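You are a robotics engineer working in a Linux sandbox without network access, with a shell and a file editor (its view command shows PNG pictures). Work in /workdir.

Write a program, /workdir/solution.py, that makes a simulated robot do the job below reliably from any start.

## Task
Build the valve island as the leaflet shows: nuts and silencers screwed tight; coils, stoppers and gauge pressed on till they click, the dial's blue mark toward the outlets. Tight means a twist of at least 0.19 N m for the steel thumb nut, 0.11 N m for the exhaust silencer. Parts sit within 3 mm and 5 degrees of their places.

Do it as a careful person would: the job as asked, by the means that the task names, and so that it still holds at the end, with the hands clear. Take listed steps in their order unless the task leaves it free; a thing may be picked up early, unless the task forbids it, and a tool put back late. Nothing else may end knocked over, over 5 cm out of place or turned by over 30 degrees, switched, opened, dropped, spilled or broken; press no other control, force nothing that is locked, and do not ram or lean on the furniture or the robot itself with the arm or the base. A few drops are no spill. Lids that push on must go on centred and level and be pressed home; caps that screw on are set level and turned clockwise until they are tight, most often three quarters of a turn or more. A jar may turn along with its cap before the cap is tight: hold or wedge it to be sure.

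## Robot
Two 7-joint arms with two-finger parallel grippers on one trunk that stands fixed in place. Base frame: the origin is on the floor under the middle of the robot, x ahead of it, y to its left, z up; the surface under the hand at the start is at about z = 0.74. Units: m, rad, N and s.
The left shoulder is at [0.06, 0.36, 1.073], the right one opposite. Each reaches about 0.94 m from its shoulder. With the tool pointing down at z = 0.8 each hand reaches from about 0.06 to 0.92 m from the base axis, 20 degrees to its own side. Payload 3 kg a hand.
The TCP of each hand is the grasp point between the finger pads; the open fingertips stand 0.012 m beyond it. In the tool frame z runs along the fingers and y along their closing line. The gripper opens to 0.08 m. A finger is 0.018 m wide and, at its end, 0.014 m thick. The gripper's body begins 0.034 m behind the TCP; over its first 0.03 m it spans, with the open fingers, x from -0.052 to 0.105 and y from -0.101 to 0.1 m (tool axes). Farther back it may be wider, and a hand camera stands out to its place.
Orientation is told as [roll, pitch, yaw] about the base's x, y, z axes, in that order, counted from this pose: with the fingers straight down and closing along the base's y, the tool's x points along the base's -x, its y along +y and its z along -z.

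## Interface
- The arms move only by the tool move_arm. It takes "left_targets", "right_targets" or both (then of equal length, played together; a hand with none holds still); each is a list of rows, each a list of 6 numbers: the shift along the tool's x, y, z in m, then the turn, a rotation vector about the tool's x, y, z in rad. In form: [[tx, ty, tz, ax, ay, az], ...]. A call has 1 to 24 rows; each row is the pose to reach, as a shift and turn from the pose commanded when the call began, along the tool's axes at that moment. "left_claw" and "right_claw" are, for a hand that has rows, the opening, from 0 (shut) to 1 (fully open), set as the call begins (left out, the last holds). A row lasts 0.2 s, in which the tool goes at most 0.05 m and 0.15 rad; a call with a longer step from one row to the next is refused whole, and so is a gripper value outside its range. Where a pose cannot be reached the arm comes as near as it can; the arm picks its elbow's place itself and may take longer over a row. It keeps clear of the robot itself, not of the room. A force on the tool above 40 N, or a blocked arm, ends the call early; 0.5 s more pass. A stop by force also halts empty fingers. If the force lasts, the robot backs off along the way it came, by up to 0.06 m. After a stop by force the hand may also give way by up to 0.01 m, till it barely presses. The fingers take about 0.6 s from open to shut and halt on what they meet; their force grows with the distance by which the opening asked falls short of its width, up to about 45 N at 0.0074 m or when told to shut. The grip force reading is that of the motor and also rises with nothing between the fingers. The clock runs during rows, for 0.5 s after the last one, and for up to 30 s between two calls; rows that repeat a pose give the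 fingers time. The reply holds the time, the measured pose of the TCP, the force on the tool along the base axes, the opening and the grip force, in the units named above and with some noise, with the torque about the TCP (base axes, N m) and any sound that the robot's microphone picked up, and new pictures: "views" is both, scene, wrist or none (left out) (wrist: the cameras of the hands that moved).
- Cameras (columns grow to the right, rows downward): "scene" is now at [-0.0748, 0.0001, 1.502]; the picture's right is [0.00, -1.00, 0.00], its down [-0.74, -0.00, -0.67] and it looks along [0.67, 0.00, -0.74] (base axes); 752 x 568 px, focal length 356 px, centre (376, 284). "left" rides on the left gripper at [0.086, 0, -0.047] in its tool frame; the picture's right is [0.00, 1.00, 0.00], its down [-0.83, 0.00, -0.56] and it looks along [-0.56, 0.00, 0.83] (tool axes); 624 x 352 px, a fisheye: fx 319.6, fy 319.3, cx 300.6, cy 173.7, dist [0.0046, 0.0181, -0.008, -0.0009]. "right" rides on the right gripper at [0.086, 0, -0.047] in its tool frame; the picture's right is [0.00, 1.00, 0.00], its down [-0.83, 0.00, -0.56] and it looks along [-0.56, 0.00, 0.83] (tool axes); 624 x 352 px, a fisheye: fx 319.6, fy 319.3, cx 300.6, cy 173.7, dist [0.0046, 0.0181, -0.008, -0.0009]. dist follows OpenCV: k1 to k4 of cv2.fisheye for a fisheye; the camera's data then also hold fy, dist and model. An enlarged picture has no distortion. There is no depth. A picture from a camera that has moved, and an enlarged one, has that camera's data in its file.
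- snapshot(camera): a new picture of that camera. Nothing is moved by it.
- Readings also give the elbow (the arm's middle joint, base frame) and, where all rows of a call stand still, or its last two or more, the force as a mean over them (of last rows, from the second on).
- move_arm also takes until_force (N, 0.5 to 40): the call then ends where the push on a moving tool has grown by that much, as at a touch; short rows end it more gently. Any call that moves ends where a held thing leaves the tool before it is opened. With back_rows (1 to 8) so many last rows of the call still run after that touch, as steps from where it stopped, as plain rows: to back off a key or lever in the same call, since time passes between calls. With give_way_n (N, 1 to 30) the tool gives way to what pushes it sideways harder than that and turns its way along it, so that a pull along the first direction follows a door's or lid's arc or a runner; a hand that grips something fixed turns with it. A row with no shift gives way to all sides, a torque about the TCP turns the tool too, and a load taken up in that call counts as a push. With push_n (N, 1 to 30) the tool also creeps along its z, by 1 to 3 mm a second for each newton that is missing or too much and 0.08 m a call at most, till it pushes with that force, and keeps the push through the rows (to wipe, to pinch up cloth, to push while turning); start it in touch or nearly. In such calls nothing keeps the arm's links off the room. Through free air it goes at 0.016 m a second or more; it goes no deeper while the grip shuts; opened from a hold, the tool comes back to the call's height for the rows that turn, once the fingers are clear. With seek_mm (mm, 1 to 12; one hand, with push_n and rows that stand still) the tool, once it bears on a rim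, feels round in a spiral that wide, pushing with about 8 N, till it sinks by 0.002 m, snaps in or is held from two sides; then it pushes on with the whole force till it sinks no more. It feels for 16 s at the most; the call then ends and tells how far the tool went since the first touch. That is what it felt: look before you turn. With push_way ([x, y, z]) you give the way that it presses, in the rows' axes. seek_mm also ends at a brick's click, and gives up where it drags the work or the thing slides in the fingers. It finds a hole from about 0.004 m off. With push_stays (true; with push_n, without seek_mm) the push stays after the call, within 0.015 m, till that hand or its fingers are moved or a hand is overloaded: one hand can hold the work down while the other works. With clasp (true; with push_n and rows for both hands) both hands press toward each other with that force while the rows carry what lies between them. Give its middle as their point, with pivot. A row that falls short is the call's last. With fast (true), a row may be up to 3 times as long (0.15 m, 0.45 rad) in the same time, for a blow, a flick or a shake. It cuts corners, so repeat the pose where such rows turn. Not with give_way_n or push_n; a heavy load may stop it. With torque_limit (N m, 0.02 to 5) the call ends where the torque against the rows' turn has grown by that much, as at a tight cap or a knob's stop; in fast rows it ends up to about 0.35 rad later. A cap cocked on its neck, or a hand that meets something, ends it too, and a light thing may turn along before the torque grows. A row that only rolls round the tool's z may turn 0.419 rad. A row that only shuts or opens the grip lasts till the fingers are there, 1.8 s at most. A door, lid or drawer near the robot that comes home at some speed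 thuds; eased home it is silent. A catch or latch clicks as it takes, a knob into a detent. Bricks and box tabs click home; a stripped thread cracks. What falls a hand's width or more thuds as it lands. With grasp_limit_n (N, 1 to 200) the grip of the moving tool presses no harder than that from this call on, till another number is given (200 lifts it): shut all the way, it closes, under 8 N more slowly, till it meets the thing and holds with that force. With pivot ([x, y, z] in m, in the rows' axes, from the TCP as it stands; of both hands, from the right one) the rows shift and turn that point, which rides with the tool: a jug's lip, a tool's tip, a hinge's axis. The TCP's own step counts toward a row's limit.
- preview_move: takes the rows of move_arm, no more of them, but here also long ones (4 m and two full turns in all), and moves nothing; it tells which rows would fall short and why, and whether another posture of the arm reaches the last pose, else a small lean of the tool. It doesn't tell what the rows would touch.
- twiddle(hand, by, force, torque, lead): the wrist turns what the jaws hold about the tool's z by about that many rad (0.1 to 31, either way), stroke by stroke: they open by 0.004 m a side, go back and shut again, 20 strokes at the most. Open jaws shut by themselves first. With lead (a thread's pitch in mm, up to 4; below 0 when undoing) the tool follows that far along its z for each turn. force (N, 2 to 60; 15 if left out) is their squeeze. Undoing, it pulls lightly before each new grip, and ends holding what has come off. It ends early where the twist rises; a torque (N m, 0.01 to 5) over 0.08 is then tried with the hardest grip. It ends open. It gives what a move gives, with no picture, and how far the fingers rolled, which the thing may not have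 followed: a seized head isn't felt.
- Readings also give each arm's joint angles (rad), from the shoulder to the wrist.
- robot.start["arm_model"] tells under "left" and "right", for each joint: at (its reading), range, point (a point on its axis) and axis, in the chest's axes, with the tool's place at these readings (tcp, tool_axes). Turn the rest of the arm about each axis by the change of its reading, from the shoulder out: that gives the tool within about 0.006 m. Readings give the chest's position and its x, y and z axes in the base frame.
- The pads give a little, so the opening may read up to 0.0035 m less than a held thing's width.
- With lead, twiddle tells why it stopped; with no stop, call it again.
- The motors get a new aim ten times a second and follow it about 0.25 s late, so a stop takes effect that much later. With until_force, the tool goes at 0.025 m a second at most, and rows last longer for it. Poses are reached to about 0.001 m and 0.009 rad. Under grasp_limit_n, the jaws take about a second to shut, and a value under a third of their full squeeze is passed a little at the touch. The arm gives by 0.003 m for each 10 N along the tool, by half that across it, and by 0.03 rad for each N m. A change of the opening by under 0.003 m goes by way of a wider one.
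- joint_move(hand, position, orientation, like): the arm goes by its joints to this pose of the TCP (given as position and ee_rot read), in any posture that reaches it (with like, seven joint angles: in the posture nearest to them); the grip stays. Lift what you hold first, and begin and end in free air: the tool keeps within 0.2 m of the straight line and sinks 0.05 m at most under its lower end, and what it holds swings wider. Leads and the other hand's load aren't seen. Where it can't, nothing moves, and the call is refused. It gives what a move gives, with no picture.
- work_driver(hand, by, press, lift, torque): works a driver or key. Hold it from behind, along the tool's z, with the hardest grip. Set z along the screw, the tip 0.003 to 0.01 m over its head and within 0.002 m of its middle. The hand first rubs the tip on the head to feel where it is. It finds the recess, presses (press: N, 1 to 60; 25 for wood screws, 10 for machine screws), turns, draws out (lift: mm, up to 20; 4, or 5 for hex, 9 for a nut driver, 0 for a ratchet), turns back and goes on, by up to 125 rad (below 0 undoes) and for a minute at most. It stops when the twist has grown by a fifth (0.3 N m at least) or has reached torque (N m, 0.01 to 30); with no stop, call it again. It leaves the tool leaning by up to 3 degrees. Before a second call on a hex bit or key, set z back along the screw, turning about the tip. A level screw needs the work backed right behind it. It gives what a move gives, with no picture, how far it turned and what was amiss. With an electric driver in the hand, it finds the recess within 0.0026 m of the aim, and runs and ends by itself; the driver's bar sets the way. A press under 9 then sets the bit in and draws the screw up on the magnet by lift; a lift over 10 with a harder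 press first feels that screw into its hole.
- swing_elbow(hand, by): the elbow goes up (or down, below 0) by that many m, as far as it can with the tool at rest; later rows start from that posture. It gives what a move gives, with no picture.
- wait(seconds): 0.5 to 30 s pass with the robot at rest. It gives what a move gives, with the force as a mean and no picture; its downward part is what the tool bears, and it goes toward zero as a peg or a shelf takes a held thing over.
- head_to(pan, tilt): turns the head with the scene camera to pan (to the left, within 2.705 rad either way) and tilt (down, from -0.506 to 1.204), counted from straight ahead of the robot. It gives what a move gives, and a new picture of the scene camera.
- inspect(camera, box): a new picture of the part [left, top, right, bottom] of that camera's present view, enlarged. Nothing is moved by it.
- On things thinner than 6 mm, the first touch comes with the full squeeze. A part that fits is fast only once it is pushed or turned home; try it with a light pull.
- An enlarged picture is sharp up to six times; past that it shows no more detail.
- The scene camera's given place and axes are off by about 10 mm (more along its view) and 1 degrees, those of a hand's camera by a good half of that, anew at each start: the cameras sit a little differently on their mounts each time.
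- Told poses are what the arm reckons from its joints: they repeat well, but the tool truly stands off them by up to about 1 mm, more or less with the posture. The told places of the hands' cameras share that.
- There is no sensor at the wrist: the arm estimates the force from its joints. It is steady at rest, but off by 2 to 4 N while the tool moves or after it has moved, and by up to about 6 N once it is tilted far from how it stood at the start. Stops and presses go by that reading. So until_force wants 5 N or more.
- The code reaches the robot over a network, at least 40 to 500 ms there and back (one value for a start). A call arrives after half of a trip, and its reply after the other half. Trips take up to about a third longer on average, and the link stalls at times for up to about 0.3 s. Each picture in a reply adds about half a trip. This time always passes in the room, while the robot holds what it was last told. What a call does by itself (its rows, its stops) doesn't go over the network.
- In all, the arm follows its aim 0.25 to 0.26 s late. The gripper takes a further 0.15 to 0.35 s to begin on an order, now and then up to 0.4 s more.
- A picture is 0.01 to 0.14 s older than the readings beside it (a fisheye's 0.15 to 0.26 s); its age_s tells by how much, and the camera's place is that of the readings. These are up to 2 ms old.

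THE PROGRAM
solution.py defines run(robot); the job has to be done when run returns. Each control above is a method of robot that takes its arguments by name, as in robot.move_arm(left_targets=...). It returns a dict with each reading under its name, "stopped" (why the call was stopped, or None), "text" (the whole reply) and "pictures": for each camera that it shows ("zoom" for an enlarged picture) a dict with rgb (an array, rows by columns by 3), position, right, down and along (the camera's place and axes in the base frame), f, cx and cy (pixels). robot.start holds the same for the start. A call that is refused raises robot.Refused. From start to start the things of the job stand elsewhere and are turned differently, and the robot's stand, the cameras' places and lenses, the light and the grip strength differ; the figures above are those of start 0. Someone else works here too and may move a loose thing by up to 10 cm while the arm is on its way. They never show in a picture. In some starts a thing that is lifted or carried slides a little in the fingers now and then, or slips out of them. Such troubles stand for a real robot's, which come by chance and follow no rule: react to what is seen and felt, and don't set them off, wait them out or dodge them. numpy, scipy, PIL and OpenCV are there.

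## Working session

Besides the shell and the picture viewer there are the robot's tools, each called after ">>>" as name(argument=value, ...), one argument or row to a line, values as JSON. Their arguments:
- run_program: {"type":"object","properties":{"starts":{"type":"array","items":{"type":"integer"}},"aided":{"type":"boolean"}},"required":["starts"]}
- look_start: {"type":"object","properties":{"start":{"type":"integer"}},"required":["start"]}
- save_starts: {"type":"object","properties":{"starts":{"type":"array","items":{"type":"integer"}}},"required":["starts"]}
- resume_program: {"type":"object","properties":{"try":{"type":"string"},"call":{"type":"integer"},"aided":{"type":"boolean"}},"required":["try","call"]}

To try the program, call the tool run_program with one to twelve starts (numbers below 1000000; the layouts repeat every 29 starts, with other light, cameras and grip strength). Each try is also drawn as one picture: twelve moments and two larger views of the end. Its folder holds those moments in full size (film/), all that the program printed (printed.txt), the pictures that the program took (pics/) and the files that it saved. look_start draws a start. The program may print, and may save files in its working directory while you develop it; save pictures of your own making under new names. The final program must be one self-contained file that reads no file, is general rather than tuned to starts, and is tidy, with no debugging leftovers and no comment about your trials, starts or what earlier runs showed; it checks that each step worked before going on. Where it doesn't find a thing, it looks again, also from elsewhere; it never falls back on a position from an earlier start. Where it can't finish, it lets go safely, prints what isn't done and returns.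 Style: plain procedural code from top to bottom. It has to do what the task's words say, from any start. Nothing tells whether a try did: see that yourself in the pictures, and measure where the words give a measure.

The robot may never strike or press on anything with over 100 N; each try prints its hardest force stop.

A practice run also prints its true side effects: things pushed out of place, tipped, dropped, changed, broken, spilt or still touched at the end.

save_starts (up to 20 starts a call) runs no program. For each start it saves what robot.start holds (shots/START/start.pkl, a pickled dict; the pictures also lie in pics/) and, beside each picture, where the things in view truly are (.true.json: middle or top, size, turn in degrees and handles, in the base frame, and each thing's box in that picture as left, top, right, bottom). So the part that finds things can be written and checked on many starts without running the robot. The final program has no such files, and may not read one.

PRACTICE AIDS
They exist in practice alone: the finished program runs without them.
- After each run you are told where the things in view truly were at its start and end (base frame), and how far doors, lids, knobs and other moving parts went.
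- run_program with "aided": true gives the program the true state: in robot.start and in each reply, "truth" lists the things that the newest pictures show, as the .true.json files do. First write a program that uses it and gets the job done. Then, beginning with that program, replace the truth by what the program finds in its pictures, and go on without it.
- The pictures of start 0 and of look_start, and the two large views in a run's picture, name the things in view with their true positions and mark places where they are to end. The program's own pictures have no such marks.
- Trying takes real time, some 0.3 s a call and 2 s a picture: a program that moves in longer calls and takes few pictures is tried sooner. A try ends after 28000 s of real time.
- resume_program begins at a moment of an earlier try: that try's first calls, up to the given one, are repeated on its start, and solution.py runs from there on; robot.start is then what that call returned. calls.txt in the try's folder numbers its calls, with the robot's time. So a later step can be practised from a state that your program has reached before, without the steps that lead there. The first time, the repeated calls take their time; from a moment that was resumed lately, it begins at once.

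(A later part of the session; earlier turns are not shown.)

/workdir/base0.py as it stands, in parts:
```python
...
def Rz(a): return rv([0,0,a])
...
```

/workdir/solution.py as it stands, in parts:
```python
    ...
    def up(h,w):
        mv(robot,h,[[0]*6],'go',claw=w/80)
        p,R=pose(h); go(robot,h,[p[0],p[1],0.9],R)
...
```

>>> resume_program(
  try="runs/005_start0",
  call=107,
  aided=true,
)

```text
start 0: the program ran to its end; ended at 491 s after 142 calls; force stops 0; side effects: none; picture: runs/007_start0/film.png
truly, at the start (base frame, m): valve manifold middle [0.694, 0.027, 0.778], turned -91.0 degrees; solenoid valve middle [0.62, 0.306, 0.771], turned -1.0 degrees; solenoid valve middle [0.54, 0.329, 0.771], turned -11.0 degrees; solenoid valve middle [0.62, 0.362, 0.771], turned -85.0 degrees; solenoid valve middle [0.695, 0.24, 0.771], turned -173.0 degrees; clamp bar middle [0.477, 0.042, 0.744], turned 117.0 degrees; valve coil middle [0.754, 0.201, 0.752], turned 121.0 degrees; valve coil middle [0.743, 0.546, 0.752], turned 166.0 degrees; valve coil middle [0.699, 0.435, 0.76], turned -98.0 degrees; valve coil middle [0.627, 0.45, 0.76], turned 40.0 degrees; steel thumb nut middle [0.676, -0.134, 0.76], turned -58.0 degrees; exhaust silencer middle [0.801, 0.178, 0.76], turned 7.0 degrees; blanking stopper middle [0.658, -0.21, 0.761], turned 6.0 degrees; steel thumb nut middle [0.679, -0.311, 0.76], turned -171.0 degrees; exhaust silencer middle [0.705, -0.416, 0.76], turned 15.0 degrees; blanking stopper middle [0.591, -0.013, 0.753], turned 7.0 degrees
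truly, at the end (base frame, m): valve manifold middle [0.693, 0.027, 0.778], turned -91.0 degrees; solenoid valve middle [0.724, 0.006, 0.789], turned -91.0 degrees; solenoid valve middle [0.725, 0.086, 0.789], turned -91.0 degrees; solenoid valve middle [0.723, -0.033, 0.789], turned -91.0 degrees; solenoid valve middle [0.725, 0.046, 0.789], turned -91.0 degrees; clamp bar middle [0.71, 0.026, 0.807], turned 89.0 degrees; valve coil middle [0.754, 0.201, 0.752], turned 121.0 degrees; valve coil middle [0.743, 0.546, 0.752], turned 166.0 degrees; valve coil middle [0.699, 0.435, 0.76], turned -98.0 degrees; valve coil middle [0.627, 0.45, 0.76], turned 40.0 degrees; steel thumb nut middle [0.676, -0.134, 0.76], turned -58.0 degrees; exhaust silencer middle [0.801, 0.178, 0.76], turned 7.0 degrees; blanking stopper middle [0.658, -0.21, 0.761], turned 6.0 degrees; steel thumb nut middle [0.708, -0.075, 0.814], turned 126.0 degrees; exhaust silencer middle [0.657, -0.068, 0.777], turned -77.0 degrees; blanking stopper middle [0.591, -0.013, 0.753], turned 7.0 degrees
.29]'] t 448.5 real 2
tight [0.6573, -0.0682, 0.8011] [0.0, 0.002, -0.213] F [-2.7, 4.4, -0.4] Tz 0.23 w 0.0194 45.0 ['right_mean force: [-2.66, 4.36, -0.34]'] t 450.5 real 2
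tight [0.6576, -0.0684, 0.8012] [0.0, 0.0, -0.339] F [-2.2, -0.3, -0.8] Tz -0.05 w 0.0197 44.4 ['right_mean force: [-2.28, 0.05, -0.38]'] t 452.5 real 2
tight [0.6575, -0.0685, 0.8012] [-0.002, 0.0, -0.461] F [-1.9, -0.9, -2.1] Tz -0.05 w 0.0192 45.2 ['right_mean force: [-2.23, -0.93, -1.83]'] t 454.6 real 2
tight [0.6575, -0.0686, 0.8012] [-0.002, 0.0, -0.572] F [-2.2, -0.6, -1.6] Tz 0.3 w 0.0192 44.7 ['right_mean force: [-1.96, -0.54, -1.66]'] t 456.6 real 3
TRUTH [([0.657, -0.068, 0.777], -77.0, 0, [0.757, 0.797]), ([0.693, 0.027, 0.778], -91.0, 0, [0.74, 0.816])]
jm [0.6002, -0.3, 0.9505] [-0.002, -0.002, 0.0] F [-1.8, 2.0, 0.0] Tz -0.26 w 0.0302 0.0 [] t 462.3 real 1
[0.168, 0.145, -0.056, 2.222, 0.01, 0.773, 0.105]
jm [0.5999, -0.3003, 0.9501] [0.0, -0.001, 2.998] F [-1.8, -1.2, -2.1] Tz -0.08 w 0.0302 0.1 [] t 467.1 real 3
[-0.89, 0.276, 1.018, 2.211, -0.325, 0.81, -2.66]
jm [0.5001, -0.1001, 0.9502] [0.0, 0.897, 1.504] F [-0.2, -2.9, -1.1] Tz 0.21 w 0.0302 0.1 [] t 470.9 real 2
[0.67, 0.431, 0.093, 1.848, -0.59, 1.613, -0.524]
jm [0.5997, -0.3002, 0.9496] [0.003, 0.002, 0.002] F [-1.4, 1.5, -0.8] Tz 0.03 w 0.0302 0.1 [] t 473.1 real 1
[0.173, 0.147, -0.063, 2.22, 0.017, 0.775, 0.096]
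cart [0.5004, -0.0993, 0.9503] [-0.005, 0.901, 1.494] F [-0.1, -2.4, -0.6] Tz 0.19 w 0.0302 0.0 [] t 476.8 real 2
[0.572, 0.445, 0.206, 1.836, -0.623, 1.642, -0.492]
cart [0.6003, -0.3006, 0.9497] [-0.002, 0.0, -0.002] F [-2.5, 0.3, -0.1] Tz -0.05 w 0.0302 0.1 [] t 480.5 real 2
[0.157, 0.147, -0.049, 2.22, 0.007, 0.775, 0.106]
cart [0.7002, -0.4297, 0.8991] [-0.002, 0.004, 3.004] F [-2.2, 0.9, -1.8] Tz -0.1 w 0.0302 0.0 [] t 486.0 real 3
[-0.363, 0.508, 0.278, 1.845, -0.182, 0.812, -2.997]
cart [0.8995, -0.434, 0.8198] [0.002, 0.794, 3.096] F [-1.0, 0.0, -0.1] Tz 0.31 w 0.0302 0.1 [] t 488.3 real 2
[-0.194, 1.122, 0.084, 1.293, -0.394, -0.066, -2.88]
cart [0.9396, -0.4342, 0.7797] [0.004, 0.797, 3.107] F [0.1, -0.8, -0.3] Tz 0.21 w 0.0302 0.1 [] t 489.7 real 1
[-0.208, 1.428, 0.199, 0.833, -0.391, 0.103, -2.993]
cart [0.9536, -0.4343, 0.7803] [0.004, 0.797, 3.105] F [-2.6, 0.5, -1.1] Tz 0.11 w 0.0302 0.1 ['right hand out of reach, approached as far as the arm can: row 1 (row 1: the arm is stretched; short by 0.007 m and 0.0 rad)'] t 491.0 real 1
[-0.175, 1.611, 0.271, 0.49, -0.339, 0.262, -3.112]
```

```bash
cd /workdir; cat runs/007*/printed.txt | sed -e 's/right_mean force/mF/; s/ (right hand)//' | cut -c1-260 | head -n -14
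```

```text
down [0.7088, -0.0759, 0.8368] [0.002, -0.004, 2.998] F [-0.2, -0.1, 0.2] Tz 0.02 w 0.0246 45.0 ['stopped in row 4: the force on the tool changed by as much as was asked'] t 200.0 real 2
turn [0.7087, -0.0751, 0.8375] [0.0, 0.0, -1.093] F [-1.5, -1.3, -0.8] Tz 0.02 w 0.0251 15.7 [] t 204.3 real 3
TRUTH [([0.709, -0.075, 0.827], -47.0, 2, [0.814, 0.84]), ([0.693, 0.027, 0.778], -91.0, 0, [0.74, 0.816])]
turn [0.7084, -0.0746, 0.8364] [-0.004, 0.002, -1.115] F [-5.7, 1.2, -1.6] Tz -0.21 w 0.0254 12.0 [] t 213.5 real 5
turn [0.7083, -0.0752, 0.8354] [0.0, 0.002, -1.111] F [-1.0, 2.0, 0.6] Tz -0.01 w 0.0257 12.8 [] t 222.2 real 4
turn [0.7086, -0.075, 0.8346] [0.0, 0.002, -1.113] F [-2.4, 2.1, -0.2] Tz 0.03 w 0.0254 12.8 [] t 230.7 real 5
TRUTH [([0.709, -0.075, 0.821], -28.0, 0, [0.809, 0.834]), ([0.693, 0.027, 0.778], -91.0, 0, [0.74, 0.816])]
turn [0.7087, -0.0756, 0.8341] [0.002, 0.0, -1.115] F [-0.9, 3.7, -0.8] Tz -0.1 w 0.0254 12.3 [] t 239.8 real 4
turn [0.7084, -0.0751, 0.8325] [-0.002, 0.002, -1.106] F [-3.8, 2.0, -1.4] Tz -0.03 w 0.0254 12.4 [] t 248.8 real 4
turn [0.7084, -0.0747, 0.8323] [0.0, 0.0, -1.105] F [-5.2, 1.6, -0.2] Tz 0.01 w 0.0251 12.8 [] t 257.7 real 5
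TRUTH [([0.709, -0.075, 0.819], -8.0, 0, [0.806, 0.831]), ([0.693, 0.027, 0.778], -91.0, 0, [0.74, 0.816])]
turn [0.7087, -0.0752, 0.831] [-0.002, -0.002, -1.115] F [-2.7, 2.1, 0.2] Tz 0.04 w 0.0257 13.4 [] t 266.7 real 5
turn [0.7088, -0.0756, 0.8307] [-0.004, 0.002, -1.114] F [-0.4, 2.3, -1.9] Tz 0.07 w 0.0254 12.7 [] t 275.6 real 7
turn [0.7087, -0.0753, 0.8295] [-0.005, -0.004, -1.113] F [-0.1, 2.9, -1.0] Tz 0.07 w 0.0254 13.0 [] t 284.3 real 5
TRUTH [([0.709, -0.075, 0.816], 8.0, 0, [0.804, 0.829]), ([0.693, 0.027, 0.778], -91.0, 0, [0.74, 0.816])]
turn [0.7084, -0.0752, 0.8282] [-0.002, 0.002, -1.114] F [-3.5, 0.6, -1.7] Tz -0.01 w 0.0254 13.3 [] t 293.3 real 5
turn [0.7081, -0.0746, 0.8277] [0.0, -0.002, -1.113] F [-5.2, 1.0, -1.3] Tz 0.09 w 0.0254 13.2 [] t 301.5 real 6
turn [0.7092, -0.0756, 0.8277] [-0.002, -0.002, 0.187] F [1.6, 1.4, -1.4] Tz -0.14 w 0.0254 11.2 ['stopped in row 8: the torque grew by the amount asked'] t 310.6 real 6
TRUTH [([0.708, -0.075, 0.814], 135.0, 0, [0.802, 0.827]), ([0.693, 0.027, 0.778], -91.0, 0, [0.74, 0.816])]
opened [0.7081, -0.0757, 0.8276] [-0.002, -0.004, 0.185] F [-1.3, -1.2, -1.3] Tz -0.03 w 0.0332 0.1 ['mF: [-0.5, -0.76, -1.5]'] t 313.0 real 2
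shut [0.7083, -0.076, 0.8275] [0.007, 0.0, 0.505] F [-0.7, -1.0, -1.3] Tz -0.03 w 0.0246 45.0 ['mF: [-1.05, -0.78, -1.26]'] t 316.0 real 1
tight [0.7083, -0.0759, 0.8275] [0.004, 0.002, 0.387] F [-1.7, -0.9, -0.5] Tz -0.04 w 0.0246 45.3 ['mF: [-1.84, -0.85, -0.24]'] t 318.0 real 4
tight [0.7082, -0.0759, 0.8275] [0.0, 0.002, 0.274] F [-1.2, 1.1, -0.9] Tz 0.19 w 0.0246 45.2 ['mF: [-1.19, 1.21, -0.82]'] t 320.0 real 4
tight [0.708, -0.0759, 0.8275] [0.0, 0.0, 0.146] F [-2.0, 0.9, -1.3] Tz 0.15 w 0.0246 45.2 ['mF: [-2.24, 0.88, -1.2]'] t 322.0 real 3
tight [0.7081, -0.0759, 0.8275] [-0.002, 0.0, 0.031] F [-1.4, -1.6, -0.2] Tz 0.29 w 0.0248 44.9 ['mF: [-1.91, -1.55, -0.28]'] t 324.1 real 3
tight [0.7079, -0.0758, 0.8275] [0.0, 0.0, -0.087] F [-1.6, 0.2, -1.1] Tz 0.39 w 0.0248 45.7 ['mF: [-1.66, 0.15, -1.1]'] t 326.0 real 3
tight [0.7079, -0.0757, 0.8275] [0.0, 0.0, -0.209] F [-1.8, -1.6, -0.5] Tz 0.13 w 0.0251 44.9 ['mF: [-1.77, -1.61, -0.63]'] t 328.1 real 3
tight [0.7082, -0.0758, 0.8275] [-0.002, -0.002, -0.333] F [-2.0, -1.0, -1.0] Tz 0.3 w 0.0248 45.0 ['mF: [-2.22, -0.94, -0.94]'] t 330.1 real 3
tight [0.7082, -0.0757, 0.8276] [-0.002, 0.002, -0.448] F [-2.9, -1.1, -0.7] Tz 0.25 w 0.0246 44.8 ['mF: [-2.62, -1.19, -0.62]'] t 332.1 real 4
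tight [0.7081, -0.0756, 0.8276] [0.0, 0.002, -0.567] F [-0.8, -1.4, -1.6] Tz 0.21 w 0.0246 44.6 ['mF: [-1.35, -1.58, -1.23]'] t 334.1 real 3
TRUTH [([0.708, -0.075, 0.814], 126.0, 0, [0.802, 0.827]), ([0.693, 0.027, 0.778], -91.0, 0, [0.74, 0.816])]
down [0.6571, -0.0674, 0.8047] [0.002, -0.002, 0.695] F [-2.0, -0.9, -0.1] Tz 0.09 w 0.0197 45.2 ['stopped in row 4: the force on the tool changed by as much as was asked'] t 351.9 real 2
turn [0.657, -0.0679, 0.8046] [-0.002, -0.002, -0.9] F [-1.9, 0.6, -2.3] Tz -0.05 w 0.0203 15.5 [] t 355.5 real 4
TRUTH [([0.657, -0.067, 0.784], -76.0, 1, [0.764, 0.805]), ([0.693, 0.027, 0.778], -91.0, 0, [0.74, 0.816])]
turn [0.6567, -0.0682, 0.8038] [-0.005, 0.002, -0.914] F [-1.9, -1.0, -1.7] Tz 0.01 w 0.0203 12.3 [] t 363.1 real 3
turn [0.6568, -0.0683, 0.804] [0.0, 0.0, -0.914] F [-1.6, -0.1, -0.5] Tz -0.08 w 0.0203 12.2 [] t 369.0 real 2
turn [0.6572, -0.0685, 0.803] [-0.003, 0.002, -0.92] F [-2.1, -1.9, -0.9] Tz 0.05 w 0.0203 12.2 [] t 375.1 real 2
TRUTH [([0.657, -0.067, 0.78], 9.0, 0, [0.76, 0.8]), ([0.693, 0.027, 0.778], -91.0, 0, [0.74, 0.816])]
turn [0.6568, -0.068, 0.8031] [-0.004, 0.003, -0.913] F [-2.8, -0.8, -1.5] Tz 0.06 w 0.0203 12.6 [] t 381.6 real 2
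turn [0.6571, -0.0684, 0.8025] [-0.003, 0.004, -0.914] F [-2.0, -0.9, -1.3] Tz -0.03 w 0.0203 12.5 [] t 388.0 real 3
turn [0.657, -0.0684, 0.8026] [-0.002, 0.002, -0.915] F [-3.0, 1.1, -1.9] Tz -0.01 w 0.0203 12.6 [] t 393.9 real 2
TRUTH [([0.657, -0.067, 0.779], 94.0, 0, [0.759, 0.799]), ([0.693, 0.027, 0.778], -91.0, 0, [0.74, 0.816])]
turn [0.6571, -0.0684, 0.8026] [-0.002, 0.002, -0.916] F [-2.5, 0.1, 0.4] Tz 0.0 w 0.02 12.4 [] t 399.9 real 2
turn [0.6568, -0.0679, 0.8019] [-0.004, 0.004, -0.915] F [-5.0, 0.2, -0.4] Tz -0.06 w 0.02 12.2 [] t 405.9 real 2
turn [0.6569, -0.0682, 0.802] [-0.002, 0.006, -0.913] F [-1.2, 1.2, -2.0] Tz 0.09 w 0.02 11.4 [] t 411.9 real 2
TRUTH [([0.657, -0.067, 0.778], 178.0, 0, [0.758, 0.798]), ([0.693, 0.027, 0.778], -91.0, 0, [0.74, 0.816])]
turn [0.6572, -0.0686, 0.8014] [-0.002, 0.003, -0.918] F [-3.6, -2.9, -1.1] Tz -0.1 w 0.02 12.0 [] t 418.2 real 3
turn [0.6572, -0.0685, 0.801] [0.0, 0.001, -0.916] F [-2.1, -3.3, -0.2] Tz -0.08 w 0.02 13.2 [] t 424.8 real 3
turn [0.6569, -0.0679, 0.8009] [0.0, 0.003, -0.403] F [-1.3, -3.7, -1.0] Tz 0.1 w 0.02 13.7 ['stopped in row 4: the torque grew by the amount asked'] t 431.5 real 3
TRUTH [([0.656, -0.067, 0.777], -68.0, 0, [0.757, 0.797]), ([0.693, 0.027, 0.778], -91.0, 0, [0.74, 0.816])]
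opened [0.6578, -0.0685, 0.8011] [0.0, 0.003, -0.403] F [-2.7, -0.3, -1.9] Tz -0.11 w 0.027 0.0 ['mF: [-2.67, -0.74, -1.33]'] t 434.5 real 2
shut [0.6572, -0.0679, 0.8012] [0.002, 0.004, 0.497] F [-4.0, 1.8, 0.0] Tz -0.07 w 0.0194 44.5 ['mF: [-3.28, 0.62, -0.27]'] t 438.4 real 1
tight [0.6572, -0.0681, 0.8011] [0.0, 0.004, 0.384] F [-1.2, 4.0, -1.4] Tz 0.17 w 0.0194 44.9 ['mF: [-1.17, 4.04, -1.35]'] t 440.4 real 2
tight [0.6572, -0.068, 0.8011] [0.0, 0.003, 0.267] F [-3.9, 2.2, -2.3] Tz 0.27 w 0.0197 45.3 ['mF: [-3.96, 2.3, -2.26]'] t 442.4 real 2
tight [0.6572, -0.0681, 0.8011] [0.0, 0.0, 0.145] F [-2.5, 4.4, -1.8] Tz 0.12 w 0.0197 45.4 ['mF: [-2.98, 4.22, -1.7]'] t 444.5 real 2
tight [0.6571, -0.0682, 0.8011] [0.002, 0.0, 0.018] F [-2.2, 3.6, -1.6] Tz -0.03 w 0.0194 44.6 ['mF: [-2.27, 3.92, -1.55]'] t 446.5 real 2
tight [0.6571, -0.0682, 0.8011] [0.002, 0.002, -0.093] F [-2.7, 2.8, -0.4] Tz 0.32 w 0.0194 45.3 ['mF: [-2.85, 2.78, -0.29]'] t 448.5 real 2
tight [0.6573, -0.0682, 0.8011] [0.0, 0.002, -0.213] F [-2.7, 4.4, -0.4] Tz 0.23 w 0.0194 45.0 ['mF: [-2.66, 4.36, -0.34]'] t 450.5 real 2
tight [0.6576, -0.0684, 0.8012] [0.0, 0.0, -0.339] F [-2.2, -0.3, -0.8] Tz -0.05 w 0.0197 44.4 ['mF: [-2.28, 0.05, -0.38]'] t 452.5 real 2
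tight [0.6575, -0.0685, 0.8012] [-0.002, 0.0, -0.461] F [-1.9, -0.9, -2.1] Tz -0.05 w 0.0192 45.2 ['mF: [-2.23, -0.93, -1.83]'] t 454.6 real 2
tight [0.6575, -0.0686, 0.8012] [-0.002, 0.0, -0.572] F [-2.2, -0.6, -1.6] Tz 0.3 w 0.0192 44.7 ['mF: [-1.96, -0.54, -1.66]'] t 456.6 real 3
TRUTH [([0.657, -0.068, 0.777], -77.0, 0, [0.757, 0.797]), ([0.693, 0.027, 0.778], -91.0, 0, [0.74, 0.816])]
jm [0.6002, -0.3, 0.9505] [-0.002, -0.002, 0.0] F [-1.8, 2.0, 0.0] Tz -0.26 w 0.0302 0.0 [] t 462.3 real 1
[0.168, 0.145, -0.056, 2.222, 0.01, 0.773, 0.105]
jm [0.5999, -0.3003, 0.9501] [0.0, -0.001, 2.998] F [-1.8, -1.2, -2.1] Tz -0.08 w 0.0302 0.1 [] t 467.1 real 3
[-0.89, 0.276, 1.018, 2.211, -0.325, 0.81, -2.66]
jm [0.5001, -0.1001, 0.9502] [0.0, 0.897, 1.504] F [-0.2, -2.9, -1.1] Tz 0.21 w 0.0302 0.1 [] t 470.9 real 2
[0.67, 0.431, 0.093, 1.848, -0.59, 1.613, -0.524]
```

```bash
cd /workdir
cat > meas3.py <<'EOF'
import pickle,cv2,json,numpy as np
from scipy.optimize import least_squares
from base0 import *
def load(f):
    p={k:np.array(v) for k,v in json.load(open(f+'.json')).items()}; return p
def camR(p): return np.c_[p['right'],p['down'],p['along']]
def proj(p,X):
    d=(X-p['position'])@camR(p); return np.c_[p['cx']+p['f']*d[:,0]/d[:,2],p['cy']+p['f']*d[:,1]/d[:,2]]
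def hit(p,uv,z):
    uv=np.array(uv,float); d=np.c_[(uv[:,0]-p['cx'])/p['f'],(uv[:,1]-p['cy'])/p['f'],np.ones(len(uv))]@camR(p).T
    return p['position']+d*((z-p['position'][2])/d[:,2])[:,None]
p=load('runs/003_start0/pics/001_zoom'); uv=np.array([(35,47),(701,62),(678,534),(63,521)])
def leaf(x):
    u=np.array([np.sin(x[5]),0,np.cos(x[5])])*x[4]; w=np.array([0,x[3]/2,0])
    return np.array([u+w,u-w,-w,w])@Rz(x[2]).T+[x[0],x[1],0.742]
r=least_squares(lambda x:(proj(p,leaf(x))-uv).ravel(),[.85,0,0,.39,.29,.3]); print('leaflet',r.x,r.cost)
p=load('runs/003_start0/pics/006_zoom'); print('manif',hit(p,[(93,371),(647,387),(638,188),(126,172)],.766))
p=load('runs/003_start0/pics/007_zoom'); print('matA',hit(p,[(96,478),(588,487),(666,106),(254,98)],.748)); print('pins',hit(p,[(243,262),(454,266),(559,268)],.754),hit(p,[(245,271),(454,275),(559,277)],.748))
p=load('runs/003_start0/pics/008_zoom'); print('matB',hit(p,[(78,510),(607,516),(486,104),(44,97)],.748)); print('rings',hit(p,[(145,151),(279,153),(415,160),(159,254),(299,256),(176,368),(324,370)],.754),hit(p,[(175,383),(323,385)],.748))
ims=[]
for s in [0,1,2,3,9,12,17,19]:
    p=pickle.load(open(f'shots/{s}/start.pkl','rb'))['pictures']['scene']
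    gx,gy=np.meshgrid(np.arange(1.0,-1.0,-.005),np.arange(1.25,0.1,-.005))
    uv=proj(p,np.c_[gy.ravel(),gx.ravel(),0*gx.ravel()+.74]).astype('f')
    im=cv2.remap(p['rgb'],uv[:,0].reshape(gx.shape),uv[:,1].reshape(gx.shape),cv2.INTER_LINEAR)
    for x in range(0,400,40): im[::3,x]=255,0,0
    for y in range(10,230,40): im[y,::3]=255,0,0
    ims.append(im)
cv2.imwrite('v/m.png',np.vstack([np.hstack(ims[:4]),np.hstack(ims[4:])])[...,::-1])
EOF
python3 meas3.py
```

```text
leaflet [ 0.8138  0.0904 -0.0365  0.417   0.2978  0.5265] 4.003927346381382
manif [[ 0.6154  0.1475  0.766 ]
 [ 0.6061 -0.0923  0.766 ]
 [ 0.7329 -0.0959  0.766 ]
 [ 0.7439  0.1447  0.766 ]]
matA [[0.5159 0.4541 0.748 ]
 [0.5106 0.2159 0.748 ]
 [0.7868 0.2133 0.748 ]
 [0.7936 0.4518 0.748 ]]
pins [[0.6557 0.4191 0.754 ]
 [0.6528 0.3072 0.754 ]
 [0.6514 0.2516 0.754 ]] [[0.6549 0.4196 0.748 ]
 [0.652  0.3083 0.748 ]
 [0.6506 0.2526 0.748 ]]
matB [[ 0.5071 -0.1115  0.748 ]
 [ 0.5039 -0.3455  0.748 ]
 [ 0.7775 -0.3485  0.748 ]
 [ 0.7829 -0.1152  0.748 ]]
rings [[ 0.7344 -0.1633  0.754 ]
 [ 0.7329 -0.2318  0.754 ]
 [ 0.7277 -0.3006  0.754 ]
 [ 0.6604 -0.1627  0.754 ]
 [ 0.659  -0.2311  0.754 ]
 [ 0.5859 -0.1629  0.754 ]
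 [ 0.5847 -0.2317  0.754 ]] [[ 0.5818 -0.1627  0.748 ]
 [ 0.5806 -0.2317  0.748 ]]
```

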